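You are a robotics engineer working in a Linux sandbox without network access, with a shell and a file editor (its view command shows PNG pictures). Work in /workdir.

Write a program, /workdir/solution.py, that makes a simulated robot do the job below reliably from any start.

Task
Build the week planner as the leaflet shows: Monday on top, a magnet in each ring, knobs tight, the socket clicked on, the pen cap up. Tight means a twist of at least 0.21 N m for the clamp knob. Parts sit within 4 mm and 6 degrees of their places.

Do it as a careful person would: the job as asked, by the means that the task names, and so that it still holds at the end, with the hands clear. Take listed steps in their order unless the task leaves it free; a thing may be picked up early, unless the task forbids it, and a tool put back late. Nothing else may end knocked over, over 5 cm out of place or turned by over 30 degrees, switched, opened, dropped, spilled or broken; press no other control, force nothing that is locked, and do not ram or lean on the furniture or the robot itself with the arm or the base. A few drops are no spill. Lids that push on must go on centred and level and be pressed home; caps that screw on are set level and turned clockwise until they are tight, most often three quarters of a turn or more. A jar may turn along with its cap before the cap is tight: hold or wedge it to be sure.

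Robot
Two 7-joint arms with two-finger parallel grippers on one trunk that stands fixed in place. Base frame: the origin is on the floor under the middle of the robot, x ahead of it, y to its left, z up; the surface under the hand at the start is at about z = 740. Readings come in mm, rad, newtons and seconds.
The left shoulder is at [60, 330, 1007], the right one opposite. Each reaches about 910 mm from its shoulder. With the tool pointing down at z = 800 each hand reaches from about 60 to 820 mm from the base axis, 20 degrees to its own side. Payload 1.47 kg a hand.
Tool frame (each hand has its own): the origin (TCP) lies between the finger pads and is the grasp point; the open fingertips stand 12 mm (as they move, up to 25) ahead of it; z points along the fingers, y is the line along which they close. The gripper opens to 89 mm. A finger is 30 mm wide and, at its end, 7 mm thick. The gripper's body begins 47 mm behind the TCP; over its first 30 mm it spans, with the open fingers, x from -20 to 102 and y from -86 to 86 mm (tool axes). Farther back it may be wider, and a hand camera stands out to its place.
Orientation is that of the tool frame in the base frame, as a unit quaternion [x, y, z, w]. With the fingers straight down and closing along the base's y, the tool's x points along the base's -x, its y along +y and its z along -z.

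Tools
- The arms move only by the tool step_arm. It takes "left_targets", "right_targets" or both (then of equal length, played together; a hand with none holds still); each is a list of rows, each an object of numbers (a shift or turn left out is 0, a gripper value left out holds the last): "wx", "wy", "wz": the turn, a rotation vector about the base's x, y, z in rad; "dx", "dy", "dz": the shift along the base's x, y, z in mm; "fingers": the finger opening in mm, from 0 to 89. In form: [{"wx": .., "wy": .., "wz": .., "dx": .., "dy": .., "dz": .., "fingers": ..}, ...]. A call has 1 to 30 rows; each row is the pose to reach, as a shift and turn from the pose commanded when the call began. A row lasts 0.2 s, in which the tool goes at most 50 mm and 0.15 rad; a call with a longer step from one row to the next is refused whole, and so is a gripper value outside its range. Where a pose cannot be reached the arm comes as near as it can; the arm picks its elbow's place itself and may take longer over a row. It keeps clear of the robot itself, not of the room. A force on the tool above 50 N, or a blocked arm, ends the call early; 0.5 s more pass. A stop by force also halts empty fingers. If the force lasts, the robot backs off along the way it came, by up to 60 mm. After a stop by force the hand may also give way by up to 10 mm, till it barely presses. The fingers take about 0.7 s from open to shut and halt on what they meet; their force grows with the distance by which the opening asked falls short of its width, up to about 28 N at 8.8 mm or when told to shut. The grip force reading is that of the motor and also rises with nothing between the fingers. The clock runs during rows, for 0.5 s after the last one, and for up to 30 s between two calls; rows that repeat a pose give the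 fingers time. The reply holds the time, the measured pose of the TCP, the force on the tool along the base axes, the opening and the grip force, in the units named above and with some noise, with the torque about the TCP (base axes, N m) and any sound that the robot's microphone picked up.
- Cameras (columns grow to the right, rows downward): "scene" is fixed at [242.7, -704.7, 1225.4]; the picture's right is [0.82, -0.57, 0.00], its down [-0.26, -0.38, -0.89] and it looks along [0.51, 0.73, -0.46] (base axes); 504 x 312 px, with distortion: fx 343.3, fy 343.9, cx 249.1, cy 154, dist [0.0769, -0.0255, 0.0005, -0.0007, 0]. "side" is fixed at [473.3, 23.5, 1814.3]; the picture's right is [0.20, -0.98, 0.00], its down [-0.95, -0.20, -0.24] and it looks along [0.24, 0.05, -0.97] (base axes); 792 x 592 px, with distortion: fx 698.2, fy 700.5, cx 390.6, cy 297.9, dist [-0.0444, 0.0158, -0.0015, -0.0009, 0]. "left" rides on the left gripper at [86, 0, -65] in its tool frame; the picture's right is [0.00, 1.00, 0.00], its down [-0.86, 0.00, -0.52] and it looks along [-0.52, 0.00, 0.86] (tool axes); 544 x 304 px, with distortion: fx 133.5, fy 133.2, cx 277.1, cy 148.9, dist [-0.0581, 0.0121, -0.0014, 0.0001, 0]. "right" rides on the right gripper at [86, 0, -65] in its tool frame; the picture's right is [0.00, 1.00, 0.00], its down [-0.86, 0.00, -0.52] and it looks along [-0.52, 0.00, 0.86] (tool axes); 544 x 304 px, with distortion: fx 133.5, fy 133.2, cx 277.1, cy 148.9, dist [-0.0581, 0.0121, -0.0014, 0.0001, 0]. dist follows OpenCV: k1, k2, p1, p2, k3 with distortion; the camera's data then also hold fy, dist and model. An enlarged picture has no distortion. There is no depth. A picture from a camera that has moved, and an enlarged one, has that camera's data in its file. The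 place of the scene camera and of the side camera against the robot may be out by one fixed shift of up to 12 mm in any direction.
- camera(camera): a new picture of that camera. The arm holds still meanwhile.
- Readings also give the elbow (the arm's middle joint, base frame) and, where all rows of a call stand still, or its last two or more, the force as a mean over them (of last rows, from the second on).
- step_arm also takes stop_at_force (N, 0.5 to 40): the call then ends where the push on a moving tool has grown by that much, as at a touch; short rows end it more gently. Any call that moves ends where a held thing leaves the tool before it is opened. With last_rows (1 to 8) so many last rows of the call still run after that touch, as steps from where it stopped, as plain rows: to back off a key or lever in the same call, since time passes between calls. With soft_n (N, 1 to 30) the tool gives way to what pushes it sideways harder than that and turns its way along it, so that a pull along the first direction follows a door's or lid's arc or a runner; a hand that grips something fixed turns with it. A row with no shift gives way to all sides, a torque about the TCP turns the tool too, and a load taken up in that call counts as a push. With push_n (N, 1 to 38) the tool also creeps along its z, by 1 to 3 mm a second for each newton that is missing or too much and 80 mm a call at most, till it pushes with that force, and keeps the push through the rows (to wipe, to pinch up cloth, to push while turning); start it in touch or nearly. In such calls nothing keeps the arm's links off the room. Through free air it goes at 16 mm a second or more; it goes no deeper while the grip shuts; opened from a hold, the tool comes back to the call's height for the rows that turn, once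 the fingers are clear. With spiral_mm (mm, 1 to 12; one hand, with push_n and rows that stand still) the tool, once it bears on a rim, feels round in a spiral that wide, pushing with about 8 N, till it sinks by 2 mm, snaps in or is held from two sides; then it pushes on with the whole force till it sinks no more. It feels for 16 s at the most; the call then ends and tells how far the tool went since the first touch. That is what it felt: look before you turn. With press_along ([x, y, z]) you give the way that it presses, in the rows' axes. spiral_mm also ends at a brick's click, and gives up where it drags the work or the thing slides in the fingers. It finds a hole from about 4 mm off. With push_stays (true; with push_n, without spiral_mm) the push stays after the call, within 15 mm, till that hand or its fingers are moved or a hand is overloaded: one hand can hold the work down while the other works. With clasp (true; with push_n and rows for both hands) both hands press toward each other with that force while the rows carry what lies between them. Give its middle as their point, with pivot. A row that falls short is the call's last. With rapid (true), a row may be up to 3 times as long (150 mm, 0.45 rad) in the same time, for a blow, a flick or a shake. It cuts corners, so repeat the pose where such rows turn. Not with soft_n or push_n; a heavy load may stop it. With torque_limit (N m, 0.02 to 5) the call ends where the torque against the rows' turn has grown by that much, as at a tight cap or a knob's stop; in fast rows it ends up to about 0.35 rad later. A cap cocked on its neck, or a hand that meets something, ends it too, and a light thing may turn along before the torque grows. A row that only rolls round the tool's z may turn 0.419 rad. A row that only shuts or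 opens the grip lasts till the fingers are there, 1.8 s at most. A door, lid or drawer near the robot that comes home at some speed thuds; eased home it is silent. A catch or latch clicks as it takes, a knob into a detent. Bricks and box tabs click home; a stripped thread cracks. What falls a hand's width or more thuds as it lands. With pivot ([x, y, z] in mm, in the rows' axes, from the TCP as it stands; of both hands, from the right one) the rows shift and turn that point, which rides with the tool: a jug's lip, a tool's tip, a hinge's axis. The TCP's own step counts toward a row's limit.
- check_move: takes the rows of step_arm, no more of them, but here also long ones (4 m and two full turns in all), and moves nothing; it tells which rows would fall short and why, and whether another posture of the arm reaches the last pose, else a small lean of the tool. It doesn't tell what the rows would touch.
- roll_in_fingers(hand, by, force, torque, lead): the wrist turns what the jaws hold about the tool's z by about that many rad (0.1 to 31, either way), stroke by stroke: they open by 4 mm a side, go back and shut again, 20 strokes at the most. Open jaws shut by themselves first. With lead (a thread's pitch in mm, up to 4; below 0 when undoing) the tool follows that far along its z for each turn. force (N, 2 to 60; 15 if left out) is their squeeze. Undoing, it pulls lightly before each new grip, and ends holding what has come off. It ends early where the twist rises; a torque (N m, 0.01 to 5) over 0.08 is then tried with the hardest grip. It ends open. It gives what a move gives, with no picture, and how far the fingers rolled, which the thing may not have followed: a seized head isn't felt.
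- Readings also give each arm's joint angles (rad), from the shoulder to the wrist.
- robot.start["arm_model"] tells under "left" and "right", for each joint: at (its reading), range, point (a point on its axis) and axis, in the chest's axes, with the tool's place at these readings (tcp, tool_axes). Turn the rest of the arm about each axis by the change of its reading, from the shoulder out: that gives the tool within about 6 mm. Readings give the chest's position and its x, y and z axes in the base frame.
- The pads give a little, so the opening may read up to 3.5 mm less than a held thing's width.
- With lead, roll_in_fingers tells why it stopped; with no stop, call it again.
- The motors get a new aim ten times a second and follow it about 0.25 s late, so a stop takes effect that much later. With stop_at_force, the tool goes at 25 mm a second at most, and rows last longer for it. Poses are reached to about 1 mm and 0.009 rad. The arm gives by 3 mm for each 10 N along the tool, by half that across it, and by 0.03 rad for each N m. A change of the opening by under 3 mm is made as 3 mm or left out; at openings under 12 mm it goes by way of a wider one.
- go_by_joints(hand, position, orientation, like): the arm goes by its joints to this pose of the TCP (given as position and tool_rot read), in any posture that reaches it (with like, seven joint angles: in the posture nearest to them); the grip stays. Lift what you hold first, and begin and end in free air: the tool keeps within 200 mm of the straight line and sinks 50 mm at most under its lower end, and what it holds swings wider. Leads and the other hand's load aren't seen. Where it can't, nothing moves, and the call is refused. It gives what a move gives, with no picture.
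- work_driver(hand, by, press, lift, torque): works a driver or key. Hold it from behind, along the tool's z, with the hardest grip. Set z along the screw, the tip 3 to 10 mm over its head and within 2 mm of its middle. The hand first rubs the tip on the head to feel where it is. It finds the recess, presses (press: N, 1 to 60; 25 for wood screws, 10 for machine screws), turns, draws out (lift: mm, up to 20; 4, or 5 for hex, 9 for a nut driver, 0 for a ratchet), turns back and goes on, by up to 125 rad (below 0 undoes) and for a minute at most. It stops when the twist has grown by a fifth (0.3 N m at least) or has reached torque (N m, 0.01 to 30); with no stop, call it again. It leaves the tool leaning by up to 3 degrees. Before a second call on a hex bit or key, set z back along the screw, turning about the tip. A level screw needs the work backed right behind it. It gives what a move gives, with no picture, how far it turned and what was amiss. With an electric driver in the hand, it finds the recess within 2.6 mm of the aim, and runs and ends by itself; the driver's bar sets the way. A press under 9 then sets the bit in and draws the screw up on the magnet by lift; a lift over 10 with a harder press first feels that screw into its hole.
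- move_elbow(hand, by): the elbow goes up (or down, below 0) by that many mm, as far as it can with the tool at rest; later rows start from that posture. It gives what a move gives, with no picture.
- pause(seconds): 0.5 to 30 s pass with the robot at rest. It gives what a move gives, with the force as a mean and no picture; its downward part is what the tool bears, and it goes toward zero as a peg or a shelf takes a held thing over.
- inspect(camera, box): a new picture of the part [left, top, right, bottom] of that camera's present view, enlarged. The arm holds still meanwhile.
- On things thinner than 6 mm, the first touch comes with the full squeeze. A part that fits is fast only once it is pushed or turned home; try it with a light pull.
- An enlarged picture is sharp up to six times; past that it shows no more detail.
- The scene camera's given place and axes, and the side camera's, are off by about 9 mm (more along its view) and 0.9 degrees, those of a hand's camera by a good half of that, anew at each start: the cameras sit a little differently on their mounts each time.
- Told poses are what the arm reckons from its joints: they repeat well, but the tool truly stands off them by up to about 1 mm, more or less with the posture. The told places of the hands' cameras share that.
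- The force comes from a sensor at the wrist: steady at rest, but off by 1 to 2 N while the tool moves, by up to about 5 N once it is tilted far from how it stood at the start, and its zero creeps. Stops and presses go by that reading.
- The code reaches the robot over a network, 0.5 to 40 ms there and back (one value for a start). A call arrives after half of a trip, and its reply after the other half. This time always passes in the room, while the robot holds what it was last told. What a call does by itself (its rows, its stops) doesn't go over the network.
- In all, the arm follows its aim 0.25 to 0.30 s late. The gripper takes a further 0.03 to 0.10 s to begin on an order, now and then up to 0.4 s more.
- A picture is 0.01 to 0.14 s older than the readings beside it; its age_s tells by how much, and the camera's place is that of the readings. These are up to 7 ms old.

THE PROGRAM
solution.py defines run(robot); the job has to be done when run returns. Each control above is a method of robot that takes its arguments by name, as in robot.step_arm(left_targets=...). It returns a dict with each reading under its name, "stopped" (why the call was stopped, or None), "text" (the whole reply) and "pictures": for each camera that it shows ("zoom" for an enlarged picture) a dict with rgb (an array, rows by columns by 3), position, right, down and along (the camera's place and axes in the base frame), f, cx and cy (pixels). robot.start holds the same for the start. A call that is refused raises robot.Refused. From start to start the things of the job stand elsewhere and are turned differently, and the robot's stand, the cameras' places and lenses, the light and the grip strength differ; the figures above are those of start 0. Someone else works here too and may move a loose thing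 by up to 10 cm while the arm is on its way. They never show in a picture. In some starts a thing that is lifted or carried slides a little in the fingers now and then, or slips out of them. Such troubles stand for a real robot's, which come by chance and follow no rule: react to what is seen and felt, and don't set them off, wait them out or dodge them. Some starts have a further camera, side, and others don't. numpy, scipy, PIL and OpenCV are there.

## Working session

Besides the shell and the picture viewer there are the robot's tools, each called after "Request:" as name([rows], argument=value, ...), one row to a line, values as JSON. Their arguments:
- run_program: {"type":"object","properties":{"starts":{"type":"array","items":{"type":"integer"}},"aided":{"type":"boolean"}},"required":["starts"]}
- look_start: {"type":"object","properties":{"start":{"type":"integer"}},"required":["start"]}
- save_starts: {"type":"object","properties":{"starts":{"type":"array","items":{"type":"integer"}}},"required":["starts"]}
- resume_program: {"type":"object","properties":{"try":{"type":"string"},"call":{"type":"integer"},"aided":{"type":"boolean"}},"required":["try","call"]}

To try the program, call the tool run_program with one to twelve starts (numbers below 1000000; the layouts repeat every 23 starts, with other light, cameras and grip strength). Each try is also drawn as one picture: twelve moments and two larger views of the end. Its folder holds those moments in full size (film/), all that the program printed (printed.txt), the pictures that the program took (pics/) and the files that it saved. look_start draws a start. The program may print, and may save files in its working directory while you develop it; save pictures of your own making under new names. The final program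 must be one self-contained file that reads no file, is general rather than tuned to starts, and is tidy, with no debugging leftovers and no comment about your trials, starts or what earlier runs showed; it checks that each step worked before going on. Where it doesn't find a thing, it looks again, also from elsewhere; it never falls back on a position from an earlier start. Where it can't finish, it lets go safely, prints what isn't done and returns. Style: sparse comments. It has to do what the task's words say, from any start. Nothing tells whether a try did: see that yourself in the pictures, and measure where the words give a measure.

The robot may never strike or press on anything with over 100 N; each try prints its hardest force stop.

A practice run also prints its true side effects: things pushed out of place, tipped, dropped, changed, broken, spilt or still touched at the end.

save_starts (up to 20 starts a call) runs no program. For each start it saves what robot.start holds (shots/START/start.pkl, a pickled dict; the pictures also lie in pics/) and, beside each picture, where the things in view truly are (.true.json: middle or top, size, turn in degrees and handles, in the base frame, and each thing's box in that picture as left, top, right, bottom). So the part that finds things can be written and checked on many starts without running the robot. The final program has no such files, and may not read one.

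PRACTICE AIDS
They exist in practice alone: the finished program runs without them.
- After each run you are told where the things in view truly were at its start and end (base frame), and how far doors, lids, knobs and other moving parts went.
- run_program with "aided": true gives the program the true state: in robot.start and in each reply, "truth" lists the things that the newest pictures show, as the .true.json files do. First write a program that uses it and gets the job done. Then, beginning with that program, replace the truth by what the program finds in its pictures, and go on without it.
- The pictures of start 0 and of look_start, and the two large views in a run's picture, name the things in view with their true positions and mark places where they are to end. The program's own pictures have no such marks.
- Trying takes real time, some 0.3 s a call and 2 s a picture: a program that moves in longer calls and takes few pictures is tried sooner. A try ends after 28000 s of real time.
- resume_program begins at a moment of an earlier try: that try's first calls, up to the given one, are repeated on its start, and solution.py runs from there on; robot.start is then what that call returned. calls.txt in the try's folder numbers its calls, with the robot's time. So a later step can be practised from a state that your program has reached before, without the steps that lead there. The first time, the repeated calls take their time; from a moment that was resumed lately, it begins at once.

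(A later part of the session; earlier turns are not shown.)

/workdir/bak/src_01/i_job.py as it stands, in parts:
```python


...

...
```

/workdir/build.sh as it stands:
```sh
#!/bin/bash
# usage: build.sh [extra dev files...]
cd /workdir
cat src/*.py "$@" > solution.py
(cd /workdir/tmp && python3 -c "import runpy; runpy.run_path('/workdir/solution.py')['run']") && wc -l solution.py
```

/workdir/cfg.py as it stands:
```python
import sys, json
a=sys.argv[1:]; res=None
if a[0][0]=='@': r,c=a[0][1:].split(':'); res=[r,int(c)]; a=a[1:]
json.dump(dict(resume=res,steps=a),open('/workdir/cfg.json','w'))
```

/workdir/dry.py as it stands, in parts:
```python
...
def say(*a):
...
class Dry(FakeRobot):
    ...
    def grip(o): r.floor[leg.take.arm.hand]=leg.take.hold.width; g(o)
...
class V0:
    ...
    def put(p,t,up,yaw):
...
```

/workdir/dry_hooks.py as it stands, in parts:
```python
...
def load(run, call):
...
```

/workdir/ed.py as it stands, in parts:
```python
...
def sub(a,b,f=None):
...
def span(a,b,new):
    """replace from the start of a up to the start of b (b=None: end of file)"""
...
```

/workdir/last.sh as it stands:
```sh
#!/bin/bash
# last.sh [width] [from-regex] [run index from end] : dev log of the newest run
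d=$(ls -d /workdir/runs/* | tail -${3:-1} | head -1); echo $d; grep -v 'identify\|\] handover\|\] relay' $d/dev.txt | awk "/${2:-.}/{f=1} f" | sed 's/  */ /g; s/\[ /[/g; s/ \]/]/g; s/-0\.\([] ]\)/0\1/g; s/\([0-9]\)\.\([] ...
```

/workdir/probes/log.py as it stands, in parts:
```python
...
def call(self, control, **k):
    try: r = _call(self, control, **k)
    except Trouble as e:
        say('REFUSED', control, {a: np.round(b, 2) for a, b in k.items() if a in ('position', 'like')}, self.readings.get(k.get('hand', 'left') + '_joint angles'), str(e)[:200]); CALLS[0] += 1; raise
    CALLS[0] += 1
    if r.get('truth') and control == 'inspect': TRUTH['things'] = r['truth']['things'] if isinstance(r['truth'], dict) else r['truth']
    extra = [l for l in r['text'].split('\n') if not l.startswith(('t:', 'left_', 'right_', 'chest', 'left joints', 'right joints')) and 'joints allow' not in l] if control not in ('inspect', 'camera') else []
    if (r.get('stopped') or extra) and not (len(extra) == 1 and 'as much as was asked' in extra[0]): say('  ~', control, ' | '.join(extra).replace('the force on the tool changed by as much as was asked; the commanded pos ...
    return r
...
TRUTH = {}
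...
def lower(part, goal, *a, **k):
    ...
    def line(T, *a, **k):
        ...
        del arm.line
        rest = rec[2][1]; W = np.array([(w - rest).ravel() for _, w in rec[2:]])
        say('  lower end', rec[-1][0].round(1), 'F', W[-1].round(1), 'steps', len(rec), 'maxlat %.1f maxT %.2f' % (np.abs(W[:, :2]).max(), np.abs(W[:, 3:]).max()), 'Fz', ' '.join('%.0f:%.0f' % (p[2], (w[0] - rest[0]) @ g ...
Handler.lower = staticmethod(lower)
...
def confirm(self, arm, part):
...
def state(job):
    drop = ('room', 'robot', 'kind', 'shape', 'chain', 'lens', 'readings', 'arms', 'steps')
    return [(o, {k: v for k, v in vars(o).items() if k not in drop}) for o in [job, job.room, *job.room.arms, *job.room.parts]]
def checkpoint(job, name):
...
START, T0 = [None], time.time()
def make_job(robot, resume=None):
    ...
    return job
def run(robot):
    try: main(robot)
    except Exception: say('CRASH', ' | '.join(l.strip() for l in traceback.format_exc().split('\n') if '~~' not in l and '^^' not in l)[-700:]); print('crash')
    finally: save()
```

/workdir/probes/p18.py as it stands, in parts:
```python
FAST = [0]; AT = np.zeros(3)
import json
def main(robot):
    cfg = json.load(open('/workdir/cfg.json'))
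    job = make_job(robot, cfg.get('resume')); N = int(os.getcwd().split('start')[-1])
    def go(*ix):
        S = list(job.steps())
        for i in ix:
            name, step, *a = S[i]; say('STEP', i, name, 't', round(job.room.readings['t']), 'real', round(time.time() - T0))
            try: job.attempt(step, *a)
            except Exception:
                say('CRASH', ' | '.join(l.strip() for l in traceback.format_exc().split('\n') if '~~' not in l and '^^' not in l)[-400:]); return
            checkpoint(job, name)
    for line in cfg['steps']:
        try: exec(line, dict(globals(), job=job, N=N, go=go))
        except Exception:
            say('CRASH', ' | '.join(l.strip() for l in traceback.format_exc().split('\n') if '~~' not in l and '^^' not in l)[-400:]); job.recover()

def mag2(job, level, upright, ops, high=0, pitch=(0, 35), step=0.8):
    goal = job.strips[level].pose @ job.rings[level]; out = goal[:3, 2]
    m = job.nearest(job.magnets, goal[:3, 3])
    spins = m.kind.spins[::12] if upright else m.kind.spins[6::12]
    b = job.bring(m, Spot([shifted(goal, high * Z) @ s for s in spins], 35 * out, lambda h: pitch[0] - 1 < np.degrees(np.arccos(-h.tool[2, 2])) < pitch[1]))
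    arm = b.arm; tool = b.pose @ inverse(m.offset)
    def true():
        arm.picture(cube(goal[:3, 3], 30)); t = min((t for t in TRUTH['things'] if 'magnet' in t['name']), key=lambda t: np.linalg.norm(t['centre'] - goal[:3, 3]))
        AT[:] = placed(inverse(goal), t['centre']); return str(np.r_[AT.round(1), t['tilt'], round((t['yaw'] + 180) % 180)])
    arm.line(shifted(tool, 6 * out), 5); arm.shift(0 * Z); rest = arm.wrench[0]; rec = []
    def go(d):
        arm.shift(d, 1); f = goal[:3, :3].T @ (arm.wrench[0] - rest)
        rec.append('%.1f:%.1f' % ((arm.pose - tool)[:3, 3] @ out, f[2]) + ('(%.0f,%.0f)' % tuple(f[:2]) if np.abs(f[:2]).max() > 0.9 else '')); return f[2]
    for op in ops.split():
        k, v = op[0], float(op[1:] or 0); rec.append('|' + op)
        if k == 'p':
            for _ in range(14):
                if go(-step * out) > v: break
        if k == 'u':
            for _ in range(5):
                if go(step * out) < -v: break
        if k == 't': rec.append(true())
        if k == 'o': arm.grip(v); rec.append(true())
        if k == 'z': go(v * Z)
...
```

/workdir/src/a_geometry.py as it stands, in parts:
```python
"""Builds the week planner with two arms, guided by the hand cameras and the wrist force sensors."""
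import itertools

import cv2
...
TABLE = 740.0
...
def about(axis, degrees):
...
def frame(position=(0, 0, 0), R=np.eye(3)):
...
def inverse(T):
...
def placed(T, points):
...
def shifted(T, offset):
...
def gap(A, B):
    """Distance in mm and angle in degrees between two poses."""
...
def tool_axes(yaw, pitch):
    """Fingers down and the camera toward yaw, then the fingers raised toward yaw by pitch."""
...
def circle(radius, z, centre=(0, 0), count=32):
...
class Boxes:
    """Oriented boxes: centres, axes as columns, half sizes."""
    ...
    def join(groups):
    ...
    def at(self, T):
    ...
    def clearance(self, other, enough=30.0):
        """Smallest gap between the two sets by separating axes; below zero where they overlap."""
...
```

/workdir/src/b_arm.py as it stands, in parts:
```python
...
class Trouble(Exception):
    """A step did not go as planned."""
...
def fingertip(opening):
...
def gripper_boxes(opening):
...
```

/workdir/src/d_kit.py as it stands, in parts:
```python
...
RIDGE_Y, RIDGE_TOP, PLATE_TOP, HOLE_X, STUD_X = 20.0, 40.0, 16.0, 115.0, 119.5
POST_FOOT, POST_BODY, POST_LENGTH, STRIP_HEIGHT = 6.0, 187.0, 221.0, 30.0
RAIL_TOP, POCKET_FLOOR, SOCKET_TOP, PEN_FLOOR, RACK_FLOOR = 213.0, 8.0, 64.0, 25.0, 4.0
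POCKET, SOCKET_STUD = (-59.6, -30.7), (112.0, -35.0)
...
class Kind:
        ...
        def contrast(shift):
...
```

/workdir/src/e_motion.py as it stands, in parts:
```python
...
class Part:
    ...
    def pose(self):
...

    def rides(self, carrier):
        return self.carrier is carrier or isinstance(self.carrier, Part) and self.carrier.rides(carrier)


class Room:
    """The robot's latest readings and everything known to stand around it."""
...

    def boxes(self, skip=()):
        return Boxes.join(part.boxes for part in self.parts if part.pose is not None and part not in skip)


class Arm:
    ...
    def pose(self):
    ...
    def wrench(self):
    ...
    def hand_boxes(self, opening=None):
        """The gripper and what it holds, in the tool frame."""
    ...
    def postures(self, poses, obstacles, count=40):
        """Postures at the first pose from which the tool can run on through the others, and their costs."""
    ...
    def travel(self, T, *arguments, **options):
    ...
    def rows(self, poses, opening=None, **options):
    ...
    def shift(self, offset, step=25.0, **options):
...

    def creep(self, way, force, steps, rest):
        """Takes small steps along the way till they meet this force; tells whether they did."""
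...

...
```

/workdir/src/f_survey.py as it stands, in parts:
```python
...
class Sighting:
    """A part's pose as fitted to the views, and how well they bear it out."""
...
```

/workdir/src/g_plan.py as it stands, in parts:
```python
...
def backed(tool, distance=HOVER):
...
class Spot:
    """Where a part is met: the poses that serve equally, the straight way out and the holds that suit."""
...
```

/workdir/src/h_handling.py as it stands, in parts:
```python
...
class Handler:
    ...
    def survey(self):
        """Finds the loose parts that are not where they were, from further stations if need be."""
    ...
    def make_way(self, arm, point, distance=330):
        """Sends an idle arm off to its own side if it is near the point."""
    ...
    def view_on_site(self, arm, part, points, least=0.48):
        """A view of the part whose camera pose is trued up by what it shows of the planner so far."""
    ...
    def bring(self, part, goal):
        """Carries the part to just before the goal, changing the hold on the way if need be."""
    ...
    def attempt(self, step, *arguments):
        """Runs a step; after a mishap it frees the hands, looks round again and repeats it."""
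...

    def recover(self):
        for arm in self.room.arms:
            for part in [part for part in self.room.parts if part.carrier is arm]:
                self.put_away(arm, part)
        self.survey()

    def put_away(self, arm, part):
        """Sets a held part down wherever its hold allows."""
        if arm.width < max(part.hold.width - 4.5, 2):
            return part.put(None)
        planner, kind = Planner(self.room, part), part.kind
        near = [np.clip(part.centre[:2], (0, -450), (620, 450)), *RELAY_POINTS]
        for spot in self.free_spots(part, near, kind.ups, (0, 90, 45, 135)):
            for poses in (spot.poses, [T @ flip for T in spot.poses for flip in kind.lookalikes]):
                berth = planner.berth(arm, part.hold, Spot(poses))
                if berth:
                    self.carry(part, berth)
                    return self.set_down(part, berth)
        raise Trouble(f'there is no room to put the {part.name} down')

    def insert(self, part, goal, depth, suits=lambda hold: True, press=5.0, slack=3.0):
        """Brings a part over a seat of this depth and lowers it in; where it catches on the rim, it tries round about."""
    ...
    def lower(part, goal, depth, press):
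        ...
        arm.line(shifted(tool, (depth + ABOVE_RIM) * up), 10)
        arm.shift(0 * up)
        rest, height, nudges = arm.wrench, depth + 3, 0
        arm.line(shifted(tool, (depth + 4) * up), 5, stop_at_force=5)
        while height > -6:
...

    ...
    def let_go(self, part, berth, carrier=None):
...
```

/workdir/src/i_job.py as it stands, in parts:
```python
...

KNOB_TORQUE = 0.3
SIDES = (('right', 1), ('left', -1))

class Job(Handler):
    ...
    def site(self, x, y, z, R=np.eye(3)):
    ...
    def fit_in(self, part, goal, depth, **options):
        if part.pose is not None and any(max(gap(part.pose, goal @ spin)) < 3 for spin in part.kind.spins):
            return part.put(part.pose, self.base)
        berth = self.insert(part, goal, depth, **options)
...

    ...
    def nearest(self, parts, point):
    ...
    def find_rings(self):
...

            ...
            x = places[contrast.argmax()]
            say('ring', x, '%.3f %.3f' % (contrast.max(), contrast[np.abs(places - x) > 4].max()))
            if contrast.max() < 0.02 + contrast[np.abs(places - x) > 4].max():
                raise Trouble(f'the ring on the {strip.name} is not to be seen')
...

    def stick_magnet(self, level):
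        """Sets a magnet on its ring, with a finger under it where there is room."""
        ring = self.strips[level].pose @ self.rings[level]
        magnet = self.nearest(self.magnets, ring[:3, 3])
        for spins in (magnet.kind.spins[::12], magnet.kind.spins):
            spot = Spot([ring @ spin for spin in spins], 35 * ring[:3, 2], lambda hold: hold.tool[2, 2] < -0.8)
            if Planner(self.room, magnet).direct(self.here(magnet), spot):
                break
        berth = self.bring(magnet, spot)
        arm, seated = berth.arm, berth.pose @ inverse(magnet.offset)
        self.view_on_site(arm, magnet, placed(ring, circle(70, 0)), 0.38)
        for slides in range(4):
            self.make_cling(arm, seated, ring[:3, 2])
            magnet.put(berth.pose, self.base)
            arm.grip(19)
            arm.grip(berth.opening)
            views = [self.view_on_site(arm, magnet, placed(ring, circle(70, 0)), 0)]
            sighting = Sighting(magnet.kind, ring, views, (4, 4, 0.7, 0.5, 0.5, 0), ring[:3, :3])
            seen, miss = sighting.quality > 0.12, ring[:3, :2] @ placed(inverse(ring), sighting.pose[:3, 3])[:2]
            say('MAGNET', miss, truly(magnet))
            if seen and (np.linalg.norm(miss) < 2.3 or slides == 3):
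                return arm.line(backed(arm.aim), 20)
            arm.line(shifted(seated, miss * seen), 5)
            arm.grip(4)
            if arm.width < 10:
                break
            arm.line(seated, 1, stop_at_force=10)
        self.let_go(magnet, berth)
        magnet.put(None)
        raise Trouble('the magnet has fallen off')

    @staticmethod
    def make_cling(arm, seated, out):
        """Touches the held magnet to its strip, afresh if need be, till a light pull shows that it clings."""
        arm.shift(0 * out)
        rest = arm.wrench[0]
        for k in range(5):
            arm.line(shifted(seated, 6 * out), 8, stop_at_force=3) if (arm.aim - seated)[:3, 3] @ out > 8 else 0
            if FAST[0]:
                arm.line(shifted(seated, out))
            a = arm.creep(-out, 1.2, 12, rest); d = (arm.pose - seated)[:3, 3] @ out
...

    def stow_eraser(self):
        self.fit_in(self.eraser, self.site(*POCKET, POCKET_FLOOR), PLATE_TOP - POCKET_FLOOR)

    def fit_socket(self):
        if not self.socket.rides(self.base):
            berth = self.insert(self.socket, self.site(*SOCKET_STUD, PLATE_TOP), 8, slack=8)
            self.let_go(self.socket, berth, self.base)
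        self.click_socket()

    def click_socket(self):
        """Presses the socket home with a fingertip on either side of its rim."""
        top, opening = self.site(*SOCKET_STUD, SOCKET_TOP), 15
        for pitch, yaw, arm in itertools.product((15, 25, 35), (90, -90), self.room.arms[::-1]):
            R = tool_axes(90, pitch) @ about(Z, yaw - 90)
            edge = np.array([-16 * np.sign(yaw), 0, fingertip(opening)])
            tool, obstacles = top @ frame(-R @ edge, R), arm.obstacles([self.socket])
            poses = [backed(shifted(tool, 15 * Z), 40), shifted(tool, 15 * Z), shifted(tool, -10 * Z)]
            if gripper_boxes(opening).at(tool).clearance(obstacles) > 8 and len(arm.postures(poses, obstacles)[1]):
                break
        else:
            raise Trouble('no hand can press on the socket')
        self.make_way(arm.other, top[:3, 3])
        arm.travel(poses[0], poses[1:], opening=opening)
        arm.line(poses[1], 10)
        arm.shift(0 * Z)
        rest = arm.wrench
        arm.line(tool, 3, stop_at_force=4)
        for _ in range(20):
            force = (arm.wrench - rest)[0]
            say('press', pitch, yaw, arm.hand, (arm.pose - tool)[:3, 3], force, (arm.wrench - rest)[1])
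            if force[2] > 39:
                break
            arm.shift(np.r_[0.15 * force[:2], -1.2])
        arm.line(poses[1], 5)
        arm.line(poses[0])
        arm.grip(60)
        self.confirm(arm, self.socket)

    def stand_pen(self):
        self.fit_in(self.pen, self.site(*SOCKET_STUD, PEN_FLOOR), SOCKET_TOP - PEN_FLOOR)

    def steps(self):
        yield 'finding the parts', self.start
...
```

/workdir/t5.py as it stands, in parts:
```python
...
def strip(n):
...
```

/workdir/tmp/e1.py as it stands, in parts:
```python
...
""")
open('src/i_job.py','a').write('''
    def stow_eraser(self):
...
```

```bash
cd /workdir && python3 - <<'E'
from ed import *
span('    def stick_magnet(self, level):','    def stow_eraser','''    def stick_magnet(self, level):
        """Sets a magnet on its ring with the fingers at its sides, and slides it to the middle if it settles off it."""
        ring = self.strips[level].pose @ self.rings[level]
        magnet, out, around = self.nearest(self.magnets, ring[:3, 3]), ring[:3, 2], placed(ring, circle(70, 0))
        spot = Spot([ring @ spin for spin in magnet.kind.spins[6::12]], 35 * out, lambda hold: hold.tool[2, 2] < -0.8)
        berth = self.bring(magnet, spot)
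        arm, seated = berth.arm, berth.pose @ inverse(magnet.offset)
        self.view_on_site(arm, magnet, around, 0.35)
        rest = arm.weigh()[0]
        arm.line(shifted(seated, 8 * out), 8, stop_at_force=3)
        for allowed in (2.7, 2.7, 3.0, 3.3, 3.6, 4.0):
            self.press_on(arm, seated, out, rest)
            magnet.put(berth.pose, self.base)
            arm.grip(berth.opening)
            views = [self.view_on_site(arm, magnet, around, 0)]
            sighting = Sighting(magnet.kind, ring, views, (4, 4, 0.7, 0.5, 0.5, 0), ring[:3, :3])
            seen, miss = sighting.quality > 0.12, ring[:3, :2] @ placed(inverse(ring), sighting.pose[:3, 3])[:2]
            if seen and np.linalg.norm(miss) < allowed:
                return arm.line(backed(arm.aim), 20)
            arm.slide(shifted(seated, miss * seen), out, 5)
            arm.grip(4)
            if arm.width < 10:
                self.let_go(magnet, berth)
                magnet.put(None)
                raise Trouble('the magnet has fallen off')
        self.let_go(magnet, berth, self.base)
        raise DeadEnd('the magnet does not stay in its ring')

    @staticmethod
    def press_on(arm, seated, out, rest):
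        """Touches the held magnet to its strip; one that does not cling yet sags when let go, and is set higher."""
        for rise in (0, MAGNET_SAG) * 2:
            arm.slide(shifted(seated, rise * Z), out, 1)
            arm.creep(-out, 1.2, 20, rest)
            clings = arm.creep(out, 1.0, 5, rest)
            if clings == (rise == 0):
                break
        arm.creep(-out, 0 if clings else 1.2, 8, rest)

''')
span('    def fit_socket(self):','    def stand_pen','''    def fit_socket(self):
        socket, goal = self.socket, self.site(*SOCKET_STUD, PLATE_TOP)
        if not socket.is_at(goal, 8):
            self.let_go(socket, self.insert(socket, goal, 8, slack=7.3))
        arm = self.click_socket()
        socket.put(goal, self.base)
        self.confirm(arm, socket)

    def click_socket(self):
        """Presses the socket home with a fingertip on either side of its rim; tells which arm did."""
        top, opening = self.site(*SOCKET_STUD, SOCKET_TOP), 15
        for pitch, roll, arm in itertools.product((15, 25, 35), (0, 180), self.room.arms[::-1]):
            R = tool_axes(90, pitch) @ about(Z, roll)
            edge = np.array([16 if roll else -16, 0, fingertip(opening)])
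            tool, obstacles = top @ frame(-R @ edge, R), arm.obstacles([self.socket])
            poses = [backed(shifted(tool, 15 * Z), 40), shifted(tool, 15 * Z), shifted(tool, -10 * Z)]
            if gripper_boxes(opening).at(tool).clearance(obstacles) > 8 and len(arm.postures(poses, obstacles)[1]):
                break
        else:
            raise DeadEnd('no hand can press on the socket')
        self.make_way(arm.other, top[:3, 3])
        arm.travel(poses[0], poses[1:], opening=opening)
        arm.line(poses[1], 10)
        rest = arm.weigh()[0]
        arm.line(tool, 3, stop_at_force=4)
        for _ in range(45):
            force, height = arm.wrench[0] - rest, (arm.pose - tool)[2, 3]
            home = self.room.heard('snap') or force[2] > SOCKET_PRESS and height < 1.5
            if home or force[2] > SOCKET_PRESS or height < -5:
                break
            arm.shift(np.r_[0.15 * force[:2], -1.5])
        arm.line(poses[1], 5)
        arm.line(poses[0])
        arm.grip(60)
        if not home:
            raise Trouble('the socket has not clicked on')
        return arm

''')
sub('''        if part.pose is not None and any(max(gap(part.pose, goal @ spin)) < 3 for spin in part.kind.spins):
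''','''        if part.is_at(goal, 3):
''')
sub('''    def rides(self, carrier):''','''    def is_at(self, T, slack):
        return self.pose is not None and any(max(gap(self.pose, T @ spin)) < slack for spin in self.kind.spins)

    def rides(self, carrier):''')
sub('''    def boxes(self, skip=()):
        return Boxes.join(part''','''    def heard(self, sound):
        return any(line.startswith('heard') and sound in line for line in self.readings['text'].splitlines())

    def boxes(self, skip=()):
        return Boxes.join(part''')
sub('''    def creep(self, way,''','''    def slide(self, T, normal, step):
        """Moves toward T without leaving the plane across this normal."""
        offset = (T - self.aim)[:3, 3]
        return self.shift(offset - (offset @ normal) * normal, step, stop_at_force=10)

    def weigh(self):
        """The force and torque on the wrist at rest."""
        self.rows([self.aim])
        return self.wrench

    def creep(self, way,''')
sub('''        arm.shift(0 * up)
        rest, height, nudges = arm.wrench, depth + 3, 0
''','''        rest, height, nudges = arm.weigh(), depth + 3, 0
''')
sub("KNOB_TORQUE = 0.3\n","KNOB_TORQUE, SOCKET_PRESS, MAGNET_SAG = 0.3, 40.0, 5.3\n")
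sub("213.0, 8.0, 64.0, 25.0, 4.0","213.0, 8.0, 64.0, 27.0, 4.0")
sub('''            say('ring', x, '%.3f %.3f' % (contrast.max(), contrast[np.abs(places - x) > 4].max()))
''','')
span('    def recover(self):','    def put_away','''    def recover(self):
        for arm in self.room.arms:
            self.free_hand(arm)
        self.survey()

    def free_hand(self, arm):
        """Puts down what the hand holds and draws it back from whatever is near."""
        for part in [part for part in self.room.parts if part.carrier is arm]:
            self.put_away(arm, part)
        if arm.hand_boxes().at(arm.pose).clearance(arm.obstacles()) < 8:
            arm.line(backed(arm.aim), 10, stop_at_force=10)

    def stand_clear(self):
        for step, arm in itertools.product((self.free_hand, self.park), self.room.arms):
            with contextlib.suppress(Trouble):
                step(arm)

''')
sub("import itertools\n","import contextlib\nimport itertools\n")
open('src/i_job.py','a').write('''

def run(robot):
    job = Job(robot)
    steps = list(job.steps())
    try:
        while steps:
            job.attempt(*steps[0][1:])
            steps.pop(0)
        print('The week planner is built.')
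    except (Trouble, DeadEnd) as reason:
        print(f'Stopped, as {reason}. Not done: ' + ', '.join(name for name, *_ in steps) + '.')
    finally:
        job.stand_clear()
''')
E
grep -n -B2 -A4 'class Trouble' src/*.py; cat dry.py | head -70
```

```text
src/b_arm.py-3-# ---------------------------------------------------------------- the arms
src/b_arm.py-4-
src/b_arm.py:5:class Trouble(Exception):
src/b_arm.py-6-    """A step did not go as planned."""
src/b_arm.py-7-
src/b_arm.py-8-
src/b_arm.py-9-def finger_advance(opening):
"""dry.py LAYOUT.. : kinematic rehearsal without vision"""
from t20 import *
import traceback
LAY=pickle.load(open('/workdir/layouts.pkl','rb')); VERB='v' in sys.argv
def say(*a):
    if VERB: print('   ',*a)
import lib; lib.say=lambda *a: None
class Dry(FakeRobot):
    class Refused(Exception): pass
    def __init__(s,n): super().__init__(n); s.floor=dict(left=0,right=0); s.t=0; s.calls=0
    def reply(s,hand,q,T,w=None):
        s.t+=1.5; s.calls+=1
        r={'t':s.t,'stopped':None,'text':'rose to the torque, heard: click',hand+'_joint angles':q,hand+'_position':T[:3,3],hand+'_tool_rot':Rotation.from_matrix(T[:3,:3]).as_quat()}
        if w is not None:
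            if w>s.floor[hand]: s.floor[hand]=0
            r[hand+'_grip_width']=max(w,s.floor[hand])
        return r
    def go_by_joints(s,hand,position,orientation,like): return s.reply(hand,np.array(like),frame(position,Rotation.from_quat(orientation).as_matrix()))
    def roll_in_fingers(s,hand,**k): a=getattr(s.room,hand); return s.reply(hand,a.joints,a.pose,44)
    def step_arm(s,left_targets=None,right_targets=None,**k):
        a=s.room.left if left_targets else s.room.right; rows=left_targets or right_targets
        P=[frame(a.aim[:3,3]+[r['dx'],r['dy'],r['dz']],turn([r['wx'],r['wy'],r['wz']])@a.aim[:3,:3]) for r in rows]
        tr,good=a.chain.follow([a.joints],P)
        if not good[0]: s.notes.append('short:'+s.step)
        return s.reply(a.hand,tr[0,-1],P[-1],rows[-1].get('fingers'))
def pose_words(T): return f'{T[:3,3].round().astype(int)} z{T[:3,2].round(2)} x{T[:3,0].round(1)}'
def leg_words(l): return f'{l.take.arm.hand} c{l.cost:.1f} h{l.take.hold.tool[:3,3].round()} o{l.take.opening} {pose_words(l.take.pose @ l.take.grasp)} -> {pose_words(l.leave.pose @ l.leave.grasp)}'
_take=Handler.take
def take(s,part,leg):
    say('TAKE',part.name,leg_words(leg)); r=s.room.robot; r.takes+=1; g=leg.take.arm.grip
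    def grip(o): r.floor[leg.take.arm.hand]=leg.take.hold.width; g(o)
    leg.take.arm.grip=grip
    try: _take(s,part,leg)
    finally: del leg.take.arm.grip
Handler.take=take
nop=lambda *a,**k: None
Handler.look_at=Handler.look_in_hand=Handler.confirm=Handler.survey=nop; Handler.line_up=lambda *a: True
def lower(part,goal,*a,**k): part.carrier.line(goal@inverse(part.offset)); return 0
Handler.lower=staticmethod(lower)
class V0:
    def __init__(s,arm): s.pose=arm.pose@arm.mount
Handler.view_on_site=lambda s,arm,*a: V0(arm)
exec(open('/workdir/dry_hooks.py').read())
def setup(n):
    robot=Dry(n); job=Job(robot); robot.room=room=job.room; robot.notes=[]; robot.takes=0; robot.step=''; L=LAY[n%23]; job.edge=487
    room.fixtures['rack']=Boxes.spanning([(602,758),(270,440),(TABLE,TABLE+17)]); room.fixtures['leaflet']=Boxes(**L['leaflet'])
    by=lambda w:[t for t in L['truth'] if w in t['name']]
    def put(p,t,up,yaw):
        T=p.kind.resting(np.array(up,float),*t['centre'][:2],yaw); p.put(shifted(T,(t['foot_top_z'][0]-TABLE)*Z))
    t=by('base')[0]; job.base.put(frame((*t['centre'][:2],TABLE),about(Z,t['yaw'])))
    for p,t in zip(job.posts,by('post')):
        put(p,t,Y,t['yaw']+90)
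        if p.pose[1,0]>0: put(p,t,-Y,t['yaw']+90)
        if p.pose[0,2]<0: p.put(p.pose@p.kind.lookalikes[1])
    put(job.rail,by('rail')[0],Z,by('rail')[0]['yaw'])
    for p,t in zip(job.strips,by('strip')):
        up=Z if t['tilt']<45 else Y if (n%23,p.kind.colour) in ((7,'green'),(12,'pink')) else -Y
        put(p,t,up,t['yaw'])
        if p.pose[1,0]>0: put(p,t,up,t['yaw']+180)
    for p,t in zip(job.magnets,by('magnet')): put(p,t,Z,0)
    t=(by('eraser') or [dict(centre=[860,-340,753],yaw=0,foot_top_z=[740])])[0]; put(job.eraser,t,Z,t['yaw'])
    put(job.pen,dict(centre=[825,320,751],foot_top_z=[743]),X,90)
    if job.pen.pose[1,2]>0: job.pen.put(job.pen.pose@job.pen.kind.lookalikes[1])
    for p,T in zip(job.knobs,L['knobs']+[job.knobs[0].kind.resting(Z,530,-420),job.knobs[0].kind.resting(Z,620,-430)]): p.put(T)
    job.socket.put((L['socket']+[job.socket.kind.resting(Z,740,-350)])[0])
    job.park(room.left); room.right.travel(frame((600,30,TABLE+280),tool_axes(0,30)))
    return job
def rehearse(n,upto=99):
    job=setup(n); r=job.room.robot; out=[]; t0=time.time()
    for i,(name,step,*a) in enumerate(list(job.steps())[:upto]):
```

```bash
cd /workdir && python3 - <<'E'
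from ed import *
sub('''    """A step did not go as planned."""
''','''    """A step did not go as planned, and may be tried again."""


class DeadEnd(Exception):
    """A step has failed for good."""
''')
s=open('probes/log.py').read()
s=s.replace("def run(robot):\n    try: main(robot)","src_run = run\ndef run(robot):\n    try: main(robot)")
s=s.replace("and 'joints allow' not in l]","and 'joints allow' not in l and 'stops so far' not in l]")
s=s.replace("rest = rec[2][1]; W","rest = rec[0][1]; W").replace("for _, w in rec[2:]])","for _, w in rec[1:]])").replace("in rec[3:] if","in rec[2:] if")
open('probes/log.py','w').write(s)
open('probes/p19.py','w').write('''import json
_creep, CREEPS = Arm.creep, []
def creep(self, way, force, steps, rest):
    a = self.pose; r = _creep(self, way, force, steps, rest); CREEPS.append('%s%.1f' % ('T' if r else 'f', (self.pose - a)[:3, 3] @ way)); return r
Arm.creep = creep
_press_on = Job.press_on
def press_on(arm, seated, out, rest):
    _press_on(arm, seated, out, rest); say('  press_on', *CREEPS, (arm.pose - seated)[:3, 3].round(1), (arm.wrench[0] - rest).round(1)); CREEPS.clear()
Job.press_on = staticmethod(press_on)
_stick = Job.stick_magnet
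def stick(self, level):
    _stick(self, level); ring = self.strips[level].pose @ self.rings[level]
    if TRUTH:
        m, s = (min((t for t in TRUTH['things'] if w in t['name']), key=lambda t: np.linalg.norm(t['centre'] - ring[:3, 3]), default=None) for w in ('magnet', 'strip'))
        if m and s: say('  MAGNET', ((m['centre'] - ring[:3, 3]) - (s['centre'] - self.strips[level].centre)).round(1), 'tilt', m['tilt'], 'yaw', round(m['yaw'] % 180))
Job.stick_magnet = stick
_click = Job.click_socket
def click(self):
    rec, heard = [], self.room.heard
    def h(s): rec.append(max((a.wrench[0][2], a.pose[2, 3]) for a in self.room.arms)); return heard(s)
    self.room.heard = h
    try: return _click(self)
    finally: del self.room.heard; say('  socket', ' '.join('%.0f:%.1f' % (f, z - TABLE) for f, z in rec[::3] + rec[-1:]))
Job.click_socket = click
def crash(): say('CRASH', ' | '.join(l.strip() for l in traceback.format_exc().split('\\n') if '~~' not in l and '^^' not in l)[-500:])
def main(robot):
    global Job
    cfg = json.load(open('/workdir/cfg.json'))
    job = make_job(robot, cfg.get('resume')); N = int(os.getcwd().split('start')[-1]); S = list(job.steps()); attempt = job.attempt
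    def logged(step, *a):
        i = next(i for i, s in enumerate(S) if s[1:] == (step, *a))
        say('STEP', i, S[i][0], 't', round(job.room.readings['t']), 'real', round(time.time() - T0)); attempt(step, *a); checkpoint(job, '')
    job.attempt = logged
    def go(*ix):
        for i in ix: job.attempt(*S[i][1:])
    def whole(first=0):
        global Job
        real, Job, job.steps = Job, lambda robot: job, lambda: S[first:]
        try: src_run(robot)
        finally: Job = real
        say('END t', round(job.room.readings['t']), 'real', round(time.time() - T0))
    for line in cfg['steps']:
        try: exec(line, dict(globals(), job=job, N=N, go=go, whole=whole))
        except Exception: crash()
''')
open('dry_hooks.py','a').write('''
Job.press_on=staticmethod(lambda arm,seated,out,rest: arm.line(shifted(seated,5*Z)))
Room.heard=lambda s,w: True
''')
E
sed -n 70,100p dry.py; cat d2.sh; nproc; ls runs/039_start12; ./build.sh probes/log.py probes/p19.py; time ./d2.sh 0 3 8 15
```

```text
    for i,(name,step,*a) in enumerate(list(job.steps())[:upto]):
        if i==0: continue
        r.step=str(i); r.takes=0; say('STEP',i,name); t1=time.process_time()
        try: step(*a)
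        except Trouble as e:
            out.append(f'{i}:FAIL({e})')
            try: job.recover()
            except Trouble as e: out.append(f'RECOVER({e})'); break
            continue
        if r.takes>1 or time.process_time()-t1>25: out.append(f'{i}:{r.takes}'+(f'/{time.process_time()-t1:.0f}s' if time.process_time()-t1>25 else ''))
    if upto==99: print(n,job.base.pose[:2,3].round(),*out,*set(r.notes),r.calls,f'{time.time()-t0:.0f}s',flush=True)
    return job
if __name__=='__main__':
    for n in sys.argv[1:]:
        if n.isdigit(): rehearse(int(n))
#!/bin/bash
# d2.sh layouts... : dry runs on two cores
export OMP_NUM_THREADS=1 OPENBLAS_NUM_THREADS=1; cd /workdir
printf '%s\n' "$@" | xargs -P 2 -I{} sh -c 'python3 dry.py {} 2>&1 | tail -5' | cut -c1-600
2
calls.txt
ck_1082.pkl
ck_1161.pkl
ck_1211.pkl
ck_764.pkl
dev.txt
film
film.png
log.pkl
pics
printed.txt
solution.py
2193 solution.py
0 [624.  36.] 1:4 2:2 11:2 18:2 518 36s
  drag True [785. 372. 743.] [718. 572. 743.] 0.3s
3 [624.  52.] 1:5 2:2 6:2 11:2 18:2 552 38s
8 [632.  28.] 1:3 2:2 11:2 18:2 500 30s
15 [624.  36.] 1:2 2:2 11:2 18:2 486 30s
real	1m9.738s
user	2m15.587s
sys	0m0.581s
```

```bash
cd /workdir && python3 cfg.py "whole()"
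```

```text
(no output)
```

Request:
run_program(starts=[3,8,7,0], aided=true)

```text
start 3: the program ran to its end; ended at 42 s after 37 calls; force stops 0; side effects: none; picture: runs/040_start3/film.png
truly, at the start (base frame, mm): planner base middle [717.0, 73.0, 760.0], turned -92.0 degrees; grooved post middle [635.0, -172.0, 751.0], turned -91.0 degrees; grooved post middle [637.0, -126.0, 751.0], turned -87.0 degrees; head rail middle [643.0, -276.0, 750.0], turned -4.0 degrees; day strip middle [716.0, 363.0, 759.0], turned -90.0 degrees; pin magnet middle [557.0, 162.0, 751.0], turned -54.0 degrees; day strip middle [569.0, 366.0, 755.0], turned -80.0 degrees; pin magnet middle [527.0, 92.0, 751.0], turned -57.0 degrees; day strip middle [785.0, 372.0, 743.0], turned -88.0 degrees; pin magnet middle [603.0, -2.0, 751.0], turned -85.0 degrees; day strip middle [635.0, 338.0, 759.0], turned -96.0 degrees; pin magnet middle [575.0, 111.0, 751.0], turned -97.0 degrees; day strip middle [680.0, 369.0, 759.0], turned -90.0 degrees; pin magnet middle [555.0, 38.0, 751.0], turned -87.0 degrees; planner pen middle [825.0, 320.0, 751.0], turned -180.0 degrees; mini eraser middle [882.0, -248.0, 753.0], turned 2.0 degrees
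truly, at the end (base frame, mm): planner base middle [717.0, 73.0, 760.0], turned -92.0 degrees; grooved post middle [635.0, -172.0, 751.0], turned -91.0 degrees; grooved post middle [637.0, -126.0, 751.0], turned -87.0 degrees; head rail middle [643.0, -276.0, 750.0], turned -4.0 degrees; day strip middle [716.0, 363.0, 759.0], turned -90.0 degrees; pin magnet middle [557.0, 162.0, 751.0], turned -54.0 degrees; day strip middle [569.0, 366.0, 755.0], turned -80.0 degrees; pin magnet middle [527.0, 92.0, 751.0], turned -57.0 degrees; day strip middle [785.0, 372.0, 743.0], turned -88.0 degrees; pin magnet middle [603.0, -2.0, 751.0], turned -85.0 degrees; day strip middle [635.0, 338.0, 759.0], turned -96.0 degrees; pin magnet middle [575.0, 111.0, 751.0], turned -97.0 degrees; day strip middle [680.0, 369.0, 759.0], turned -90.0 degrees; pin magnet middle [555.0, 38.0, 751.0], turned -87.0 degrees; planner pen middle [825.0, 320.0, 751.0], turned -180.0 degrees; mini eraser middle [882.0, -248.0, 753.0], turned 2.0 degrees

start 8: the program ran to its end; ended at 47 s after 37 calls; force stops 0; side effects: none; picture: runs/040_start8/film.png
truly, at the start (base frame, mm): planner base middle [712.0, 63.0, 760.0], turned -103.0 degrees; grooved post middle [620.0, -153.0, 751.0], turned -86.0 degrees; grooved post middle [701.0, -216.0, 751.0], turned -86.0 degrees; head rail middle [674.0, -272.0, 750.0], turned 0.0 degrees; day strip middle [716.0, 355.0, 759.0], turned -90.0 degrees; pin magnet middle [596.0, 131.0, 751.0], turned -82.0 degrees; day strip middle [556.0, 355.0, 755.0], turned -92.0 degrees; pin magnet middle [543.0, 140.0, 751.0], turned -94.0 degrees; day strip middle [859.0, 355.0, 755.0], turned -90.0 degrees; pin magnet middle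 [555.0, 70.0, 751.0], turned -84.0 degrees; day strip middle [520.0, 284.0, 755.0], turned -90.0 degrees; pin magnet middle [535.0, 16.0, 751.0], turned -63.0 degrees; day strip middle [642.0, 356.0, 759.0], turned -74.0 degrees; pin magnet middle [538.0, -41.0, 751.0], turned -76.0 degrees; planner pen middle [825.0, 320.0, 751.0], turned -180.0 degrees; mini eraser middle [867.0, -357.0, 753.0], turned 23.0 degrees
truly, at the end (base frame, mm): planner base middle [712.0, 63.0, 760.0], turned -103.0 degrees; grooved post middle [620.0, -153.0, 751.0], turned -86.0 degrees; grooved post middle [701.0, -216.0, 751.0], turned -86.0 degrees; head rail middle [674.0, -272.0, 750.0], turned 0.0 degrees; day strip middle [716.0, 355.0, 759.0], turned -90.0 degrees; pin magnet middle [596.0, 131.0, 751.0], turned -82.0 degrees; day strip middle [556.0, 355.0, 755.0], turned -92.0 degrees; pin magnet middle [543.0, 140.0, 751.0], turned -94.0 degrees; day strip middle [859.0, 355.0, 755.0], turned -90.0 degrees; pin magnet middle [555.0, 70.0, 751.0], turned -84.0 degrees; day strip middle [520.0, 284.0, 755.0], turned -90.0 degrees; pin magnet middle [535.0, 16.0, 751.0], turned -63.0 degrees; day strip middle [642.0, 356.0, 759.0], turned -74.0 degrees; pin magnet middle [538.0, -41.0, 751.0], turned -76.0 degrees; planner pen middle [825.0, 320.0, 751.0], turned -180.0 degrees; mini eraser middle [867.0, -357.0, 753.0], turned 23.0 degrees

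start 7: the program ran to its end; ended at 44 s after 37 calls; force stops 0; side effects: none; picture: runs/040_start7/film.png
truly, at the start (base frame, mm): planner base middle [699.0, 53.0, 760.0], turned -115.0 degrees; grooved post middle [714.0, -154.0, 751.0], turned -82.0 degrees; grooved post middle [696.0, -228.0, 751.0], turned -89.0 degrees; head rail middle [666.0, -284.0, 750.0], turned 4.0 degrees; day strip middle [729.0, 360.0, 759.0], turned -90.0 degrees; pin magnet middle [559.0, 146.0, 751.0], turned -70.0 degrees; day strip middle [553.0, 373.0, 755.0], turned -90.0 degrees; pin magnet middle [531.0, 94.0, 751.0], turned -107.0 degrees; day strip middle [787.0, 340.0, 743.0], turned -91.0 degrees; pin magnet middle [531.0, 46.0, 751.0], turned -88.0 degrees; day strip middle [573.0, 353.0, 743.0], turned -90.0 degrees; pin magnet middle [555.0, -9.0, 751.0], turned -87.0 degrees; day strip middle [671.0, 333.0, 759.0], turned -105.0 degrees; pin magnet middle [535.0, -97.0, 751.0], turned -76.0 degrees; planner pen middle [825.0, 320.0, 751.0], turned -180.0 degrees; mini eraser middle [879.0, -278.0, 753.0], turned -8.0 degrees
truly, at the end (base frame, mm): planner base middle [699.0, 53.0, 760.0], turned -115.0 degrees; grooved post middle [714.0, -154.0, 751.0], turned -82.0 degrees; grooved post middle [696.0, -228.0, 751.0], turned -89.0 degrees; head rail middle [666.0, -284.0, 750.0], turned 4.0 degrees; day strip middle [729.0, 360.0, 759.0], turned -90.0 degrees; pin magnet middle [559.0, 146.0, 751.0], turned -70.0 degrees; day strip middle [553.0, 373.0, 755.0], turned -90.0 degrees; pin magnet middle [531.0, 94.0, 751.0], turned -107.0 degrees; day strip middle [787.0, 340.0, 743.0], turned -91.0 degrees; pin magnet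 middle [531.0, 46.0, 751.0], turned -88.0 degrees; day strip middle [573.0, 353.0, 743.0], turned -90.0 degrees; pin magnet middle [555.0, -9.0, 751.0], turned -87.0 degrees; day strip middle [671.0, 333.0, 759.0], turned -105.0 degrees; pin magnet middle [535.0, -97.0, 751.0], turned -76.0 degrees; planner pen middle [825.0, 320.0, 751.0], turned -180.0 degrees; mini eraser middle [879.0, -278.0, 753.0], turned -8.0 degrees

start 0: the program ran to its end; ended at 42 s after 37 calls; force stops 0; side effects: none; picture: runs/040_start0/film.png
truly, at the start (base frame, mm): planner base middle [698.0, 77.0, 760.0], turned -81.0 degrees; grooved post middle [729.0, -130.0, 751.0], turned -76.0 degrees; grooved post middle [659.0, -221.0, 751.0], turned -94.0 degrees; head rail middle [656.0, -276.0, 750.0], turned -3.0 degrees; day strip middle [716.0, 355.0, 759.0], turned -90.0 degrees; pin magnet middle [548.0, 205.0, 751.0], turned -91.0 degrees; day strip middle [537.0, 368.0, 755.0], turned -92.0 degrees; pin magnet middle [584.0, 122.0, 751.0], turned -78.0 degrees; day strip middle [758.0, 366.0, 759.0], turned -84.0 degrees; pin magnet middle [530.0, 45.0, 751.0], turned -82.0 degrees; day strip middle [609.0, 347.0, 759.0], turned -74.0 degrees; pin magnet middle [587.0, 61.0, 751.0], turned -53.0 degrees; day strip middle [665.0, 370.0, 759.0], turned -90.0 degrees; pin magnet middle [557.0, -29.0, 751.0], turned -122.0 degrees; planner pen middle [825.0, 320.0, 751.0], turned -180.0 degrees; mini eraser middle [911.0, -341.0, 753.0], turned -33.0 degrees
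truly, at the end (base frame, mm): planner base middle [698.0, 77.0, 760.0], turned -81.0 degrees; grooved post middle [729.0, -130.0, 751.0], turned -76.0 degrees; grooved post middle [659.0, -221.0, 751.0], turned -94.0 degrees; head rail middle [656.0, -276.0, 750.0], turned -3.0 degrees; day strip middle [716.0, 355.0, 759.0], turned -90.0 degrees; pin magnet middle [548.0, 205.0, 751.0], turned -91.0 degrees; day strip middle [537.0, 368.0, 755.0], turned -92.0 degrees; pin magnet middle [584.0, 122.0, 751.0], turned -78.0 degrees; day strip middle [758.0, 366.0, 759.0], turned -84.0 degrees; pin magnet middle [530.0, 45.0, 751.0], turned -82.0 degrees; day strip middle [609.0, 347.0, 759.0], turned -74.0 degrees; pin magnet middle [587.0, 61.0, 751.0], turned -53.0 degrees; day strip middle [665.0, 370.0, 759.0], turned -90.0 degrees; pin magnet middle [557.0, -29.0, 751.0], turned -122.0 degrees; planner pen middle [825.0, 320.0, 751.0], turned -180.0 degrees; mini eraser middle [911.0, -341.0, 753.0], turned -33.0 degrees
```

```bash
cd /workdir && ./last.sh 600 . | tail -4
```

```text
/workdir/runs/040_start8
[0] STEP 0 finding the parts t 0 real 1
[32] found 8 13 17.0 base [713 63 761]; head [675 -271 751]; post [703 -215 751]; post [621 -153 752]; Frid [717 354 759]; Thur [556 356 755]; Wedn [860 355 755]; Tues [520 285 755]; Mond [643 356 760]; pen [826 320 751]; sock [726 -361 764]; magn [536 16 751]; magn [539 -41 752]; magn [556 70 751]; magn [544 141 751]; magn [597 131 752]; eras [869 -357 752]; knob [547 -338 746]; knob [651 -325 746]
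[37] CRASH b.attempt(*steps[0][1:]) | File "solution.py", line 2181, in logged | say('STEP', i, S[i][0], 't', round(job.room.readings['t']), 'real', round(time.time() - T0)); attempt(step, *a); checkpoint(job, '') | File "solution.py", line 2129, in checkpoint | pickle.dump((CALLS[0], st, {k: v for k, v in job.room.readings.items() if k not in ('pictures', 'truth')}, [plain(job, d) for o, d in state(job)]), open(f'ck_{CALLS[0]}.pkl', 'wb')) | AttributeError: Can't get local object 'main.<locals>.logged' | 
```

```bash
cd /workdir && sed -i "s/'readings', 'arms', 'steps')/'readings', 'arms', 'steps', 'attempt')/" probes/log.py && ./build.sh probes/log.py probes/p19.py && rm -rf runs/040_*
```

```text
2193 solution.py
```

Request:
run_program(starts=[3,8], aided=true)

```text
start 3: the program ran to its end; ended at 1110 s after 761 calls; force stops 0; side effects: none; picture: runs/041_start3/film.png
truly, at the start (base frame, mm): planner base middle [717.0, 73.0, 760.0], turned -92.0 degrees; grooved post middle [635.0, -172.0, 751.0], turned -91.0 degrees; grooved post middle [637.0, -126.0, 751.0], turned -87.0 degrees; head rail middle [643.0, -276.0, 750.0], turned -4.0 degrees; day strip middle [716.0, 363.0, 759.0], turned -90.0 degrees; pin magnet middle [557.0, 162.0, 751.0], turned -54.0 degrees; day strip middle [569.0, 366.0, 755.0], turned -80.0 degrees; pin magnet middle [527.0, 92.0, 751.0], turned -57.0 degrees; day strip middle [785.0, 372.0, 743.0], turned -88.0 degrees; pin magnet middle [603.0, -2.0, 751.0], turned -85.0 degrees; day strip middle [635.0, 338.0, 759.0], turned -96.0 degrees; pin magnet middle [575.0, 111.0, 751.0], turned -97.0 degrees; day strip middle [680.0, 369.0, 759.0], turned -90.0 degrees; pin magnet middle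 [555.0, 38.0, 751.0], turned -87.0 degrees; planner pen middle [825.0, 320.0, 751.0], turned -180.0 degrees; mini eraser middle [882.0, -248.0, 753.0], turned 2.0 degrees
truly, at the end (base frame, mm): planner base middle [624.0, 52.0, 760.0], turned -90.0 degrees; grooved post middle [644.0, 167.0, 856.0], turned -90.0 degrees; grooved post middle [644.0, -63.0, 856.0], turned 89.0 degrees; head rail middle [644.0, 52.0, 944.0], turned 90.0 degrees; day strip middle [644.0, 53.0, 795.0], turned -90.0 degrees; pin magnet middle [523.0, 360.0, 752.0], turned -24.0 degrees; day strip middle [644.0, 52.0, 825.0], turned -90.0 degrees; pin magnet middle [527.0, 92.0, 751.0], turned -57.0 degrees; day strip middle [644.0, 53.0, 855.0], turned -90.0 degrees; pin magnet middle [562.0, -220.0, 752.0], turned -70.0 degrees; day strip middle [644.0, 52.0, 885.0], turned -90.0 degrees; pin magnet middle [522.0, 300.0, 752.0], turned -97.0 degrees; day strip middle [644.0, 52.0, 915.0], turned -90.0 degrees; pin magnet middle [523.0, 241.0, 752.0], turned -57.0 degrees; planner pen middle [825.0, 320.0, 751.0], turned -180.0 degrees; mini eraser middle [882.0, -248.0, 753.0], turned 2.0 degrees
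Stopped, as there is no way to bring the knob to its place. Not done: the right knob, the left knob, finding the rings, the Monday magnet, the Tuesday magnet, the Wednesday magnet, the Thursday magnet, the Friday magnet, the eraser, the socket, the pen.

start 8: the program ran to its end; ended at 1070 s after 712 calls; force stops 0; side effects: none; picture: runs/041_start8/film.png
truly, at the start (base frame, mm): planner base middle [712.0, 63.0, 760.0], turned -103.0 degrees; grooved post middle [620.0, -153.0, 751.0], turned -86.0 degrees; grooved post middle [701.0, -216.0, 751.0], turned -86.0 degrees; head rail middle [674.0, -272.0, 750.0], turned 0.0 degrees; day strip middle [716.0, 355.0, 759.0], turned -90.0 degrees; pin magnet middle [596.0, 131.0, 751.0], turned -82.0 degrees; day strip middle [556.0, 355.0, 755.0], turned -92.0 degrees; pin magnet middle [543.0, 140.0, 751.0], turned -94.0 degrees; day strip middle [859.0, 355.0, 755.0], turned -90.0 degrees; pin magnet middle [555.0, 70.0, 751.0], turned -84.0 degrees; day strip middle [520.0, 284.0, 755.0], turned -90.0 degrees; pin magnet middle [535.0, 16.0, 751.0], turned -63.0 degrees; day strip middle [642.0, 356.0, 759.0], turned -74.0 degrees; pin magnet middle [538.0, -41.0, 751.0], turned -76.0 degrees; planner pen middle [825.0, 320.0, 751.0], turned -180.0 degrees; mini eraser middle [867.0, -357.0, 753.0], turned 23.0 degrees
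truly, at the end (base frame, mm): planner base middle [632.0, 29.0, 760.0], turned -90.0 degrees; grooved post middle [652.0, -86.0, 856.0], turned 90.0 degrees; grooved post middle [652.0, 144.0, 856.0], turned -90.0 degrees; head rail middle [652.0, 28.0, 944.0], turned 90.0 degrees; day strip middle [652.0, 28.0, 795.0], turned -90.0 degrees; pin magnet middle [543.0, -220.0, 752.0], turned -172.0 degrees; day strip middle [652.0, 28.0, 825.0], turned -90.0 degrees; pin magnet middle [543.0, 140.0, 751.0], turned -94.0 degrees; day strip middle [652.0, 28.0, 855.0], turned -90.0 degrees; pin magnet middle [603.0, 221.0, 752.0], turned -54.0 degrees; day strip middle [652.0, 28.0, 885.0], turned -90.0 degrees; pin magnet middle [535.0, 16.0, 751.0], turned -63.0 degrees; day strip middle [652.0, 28.0, 915.0], turned -90.0 degrees; pin magnet middle [538.0, -41.0, 751.0], turned -76.0 degrees; planner pen middle [825.0, 320.0, 751.0], turned -180.0 degrees; mini eraser middle [867.0, -357.0, 753.0], turned 23.0 degrees
Stopped, as there is no way to bring the knob to its place. Not done: the right knob, the left knob, finding the rings, the Monday magnet, the Tuesday magnet, the Wednesday magnet, the Thursday magnet, the Friday magnet, the eraser, the socket, the pen.
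```

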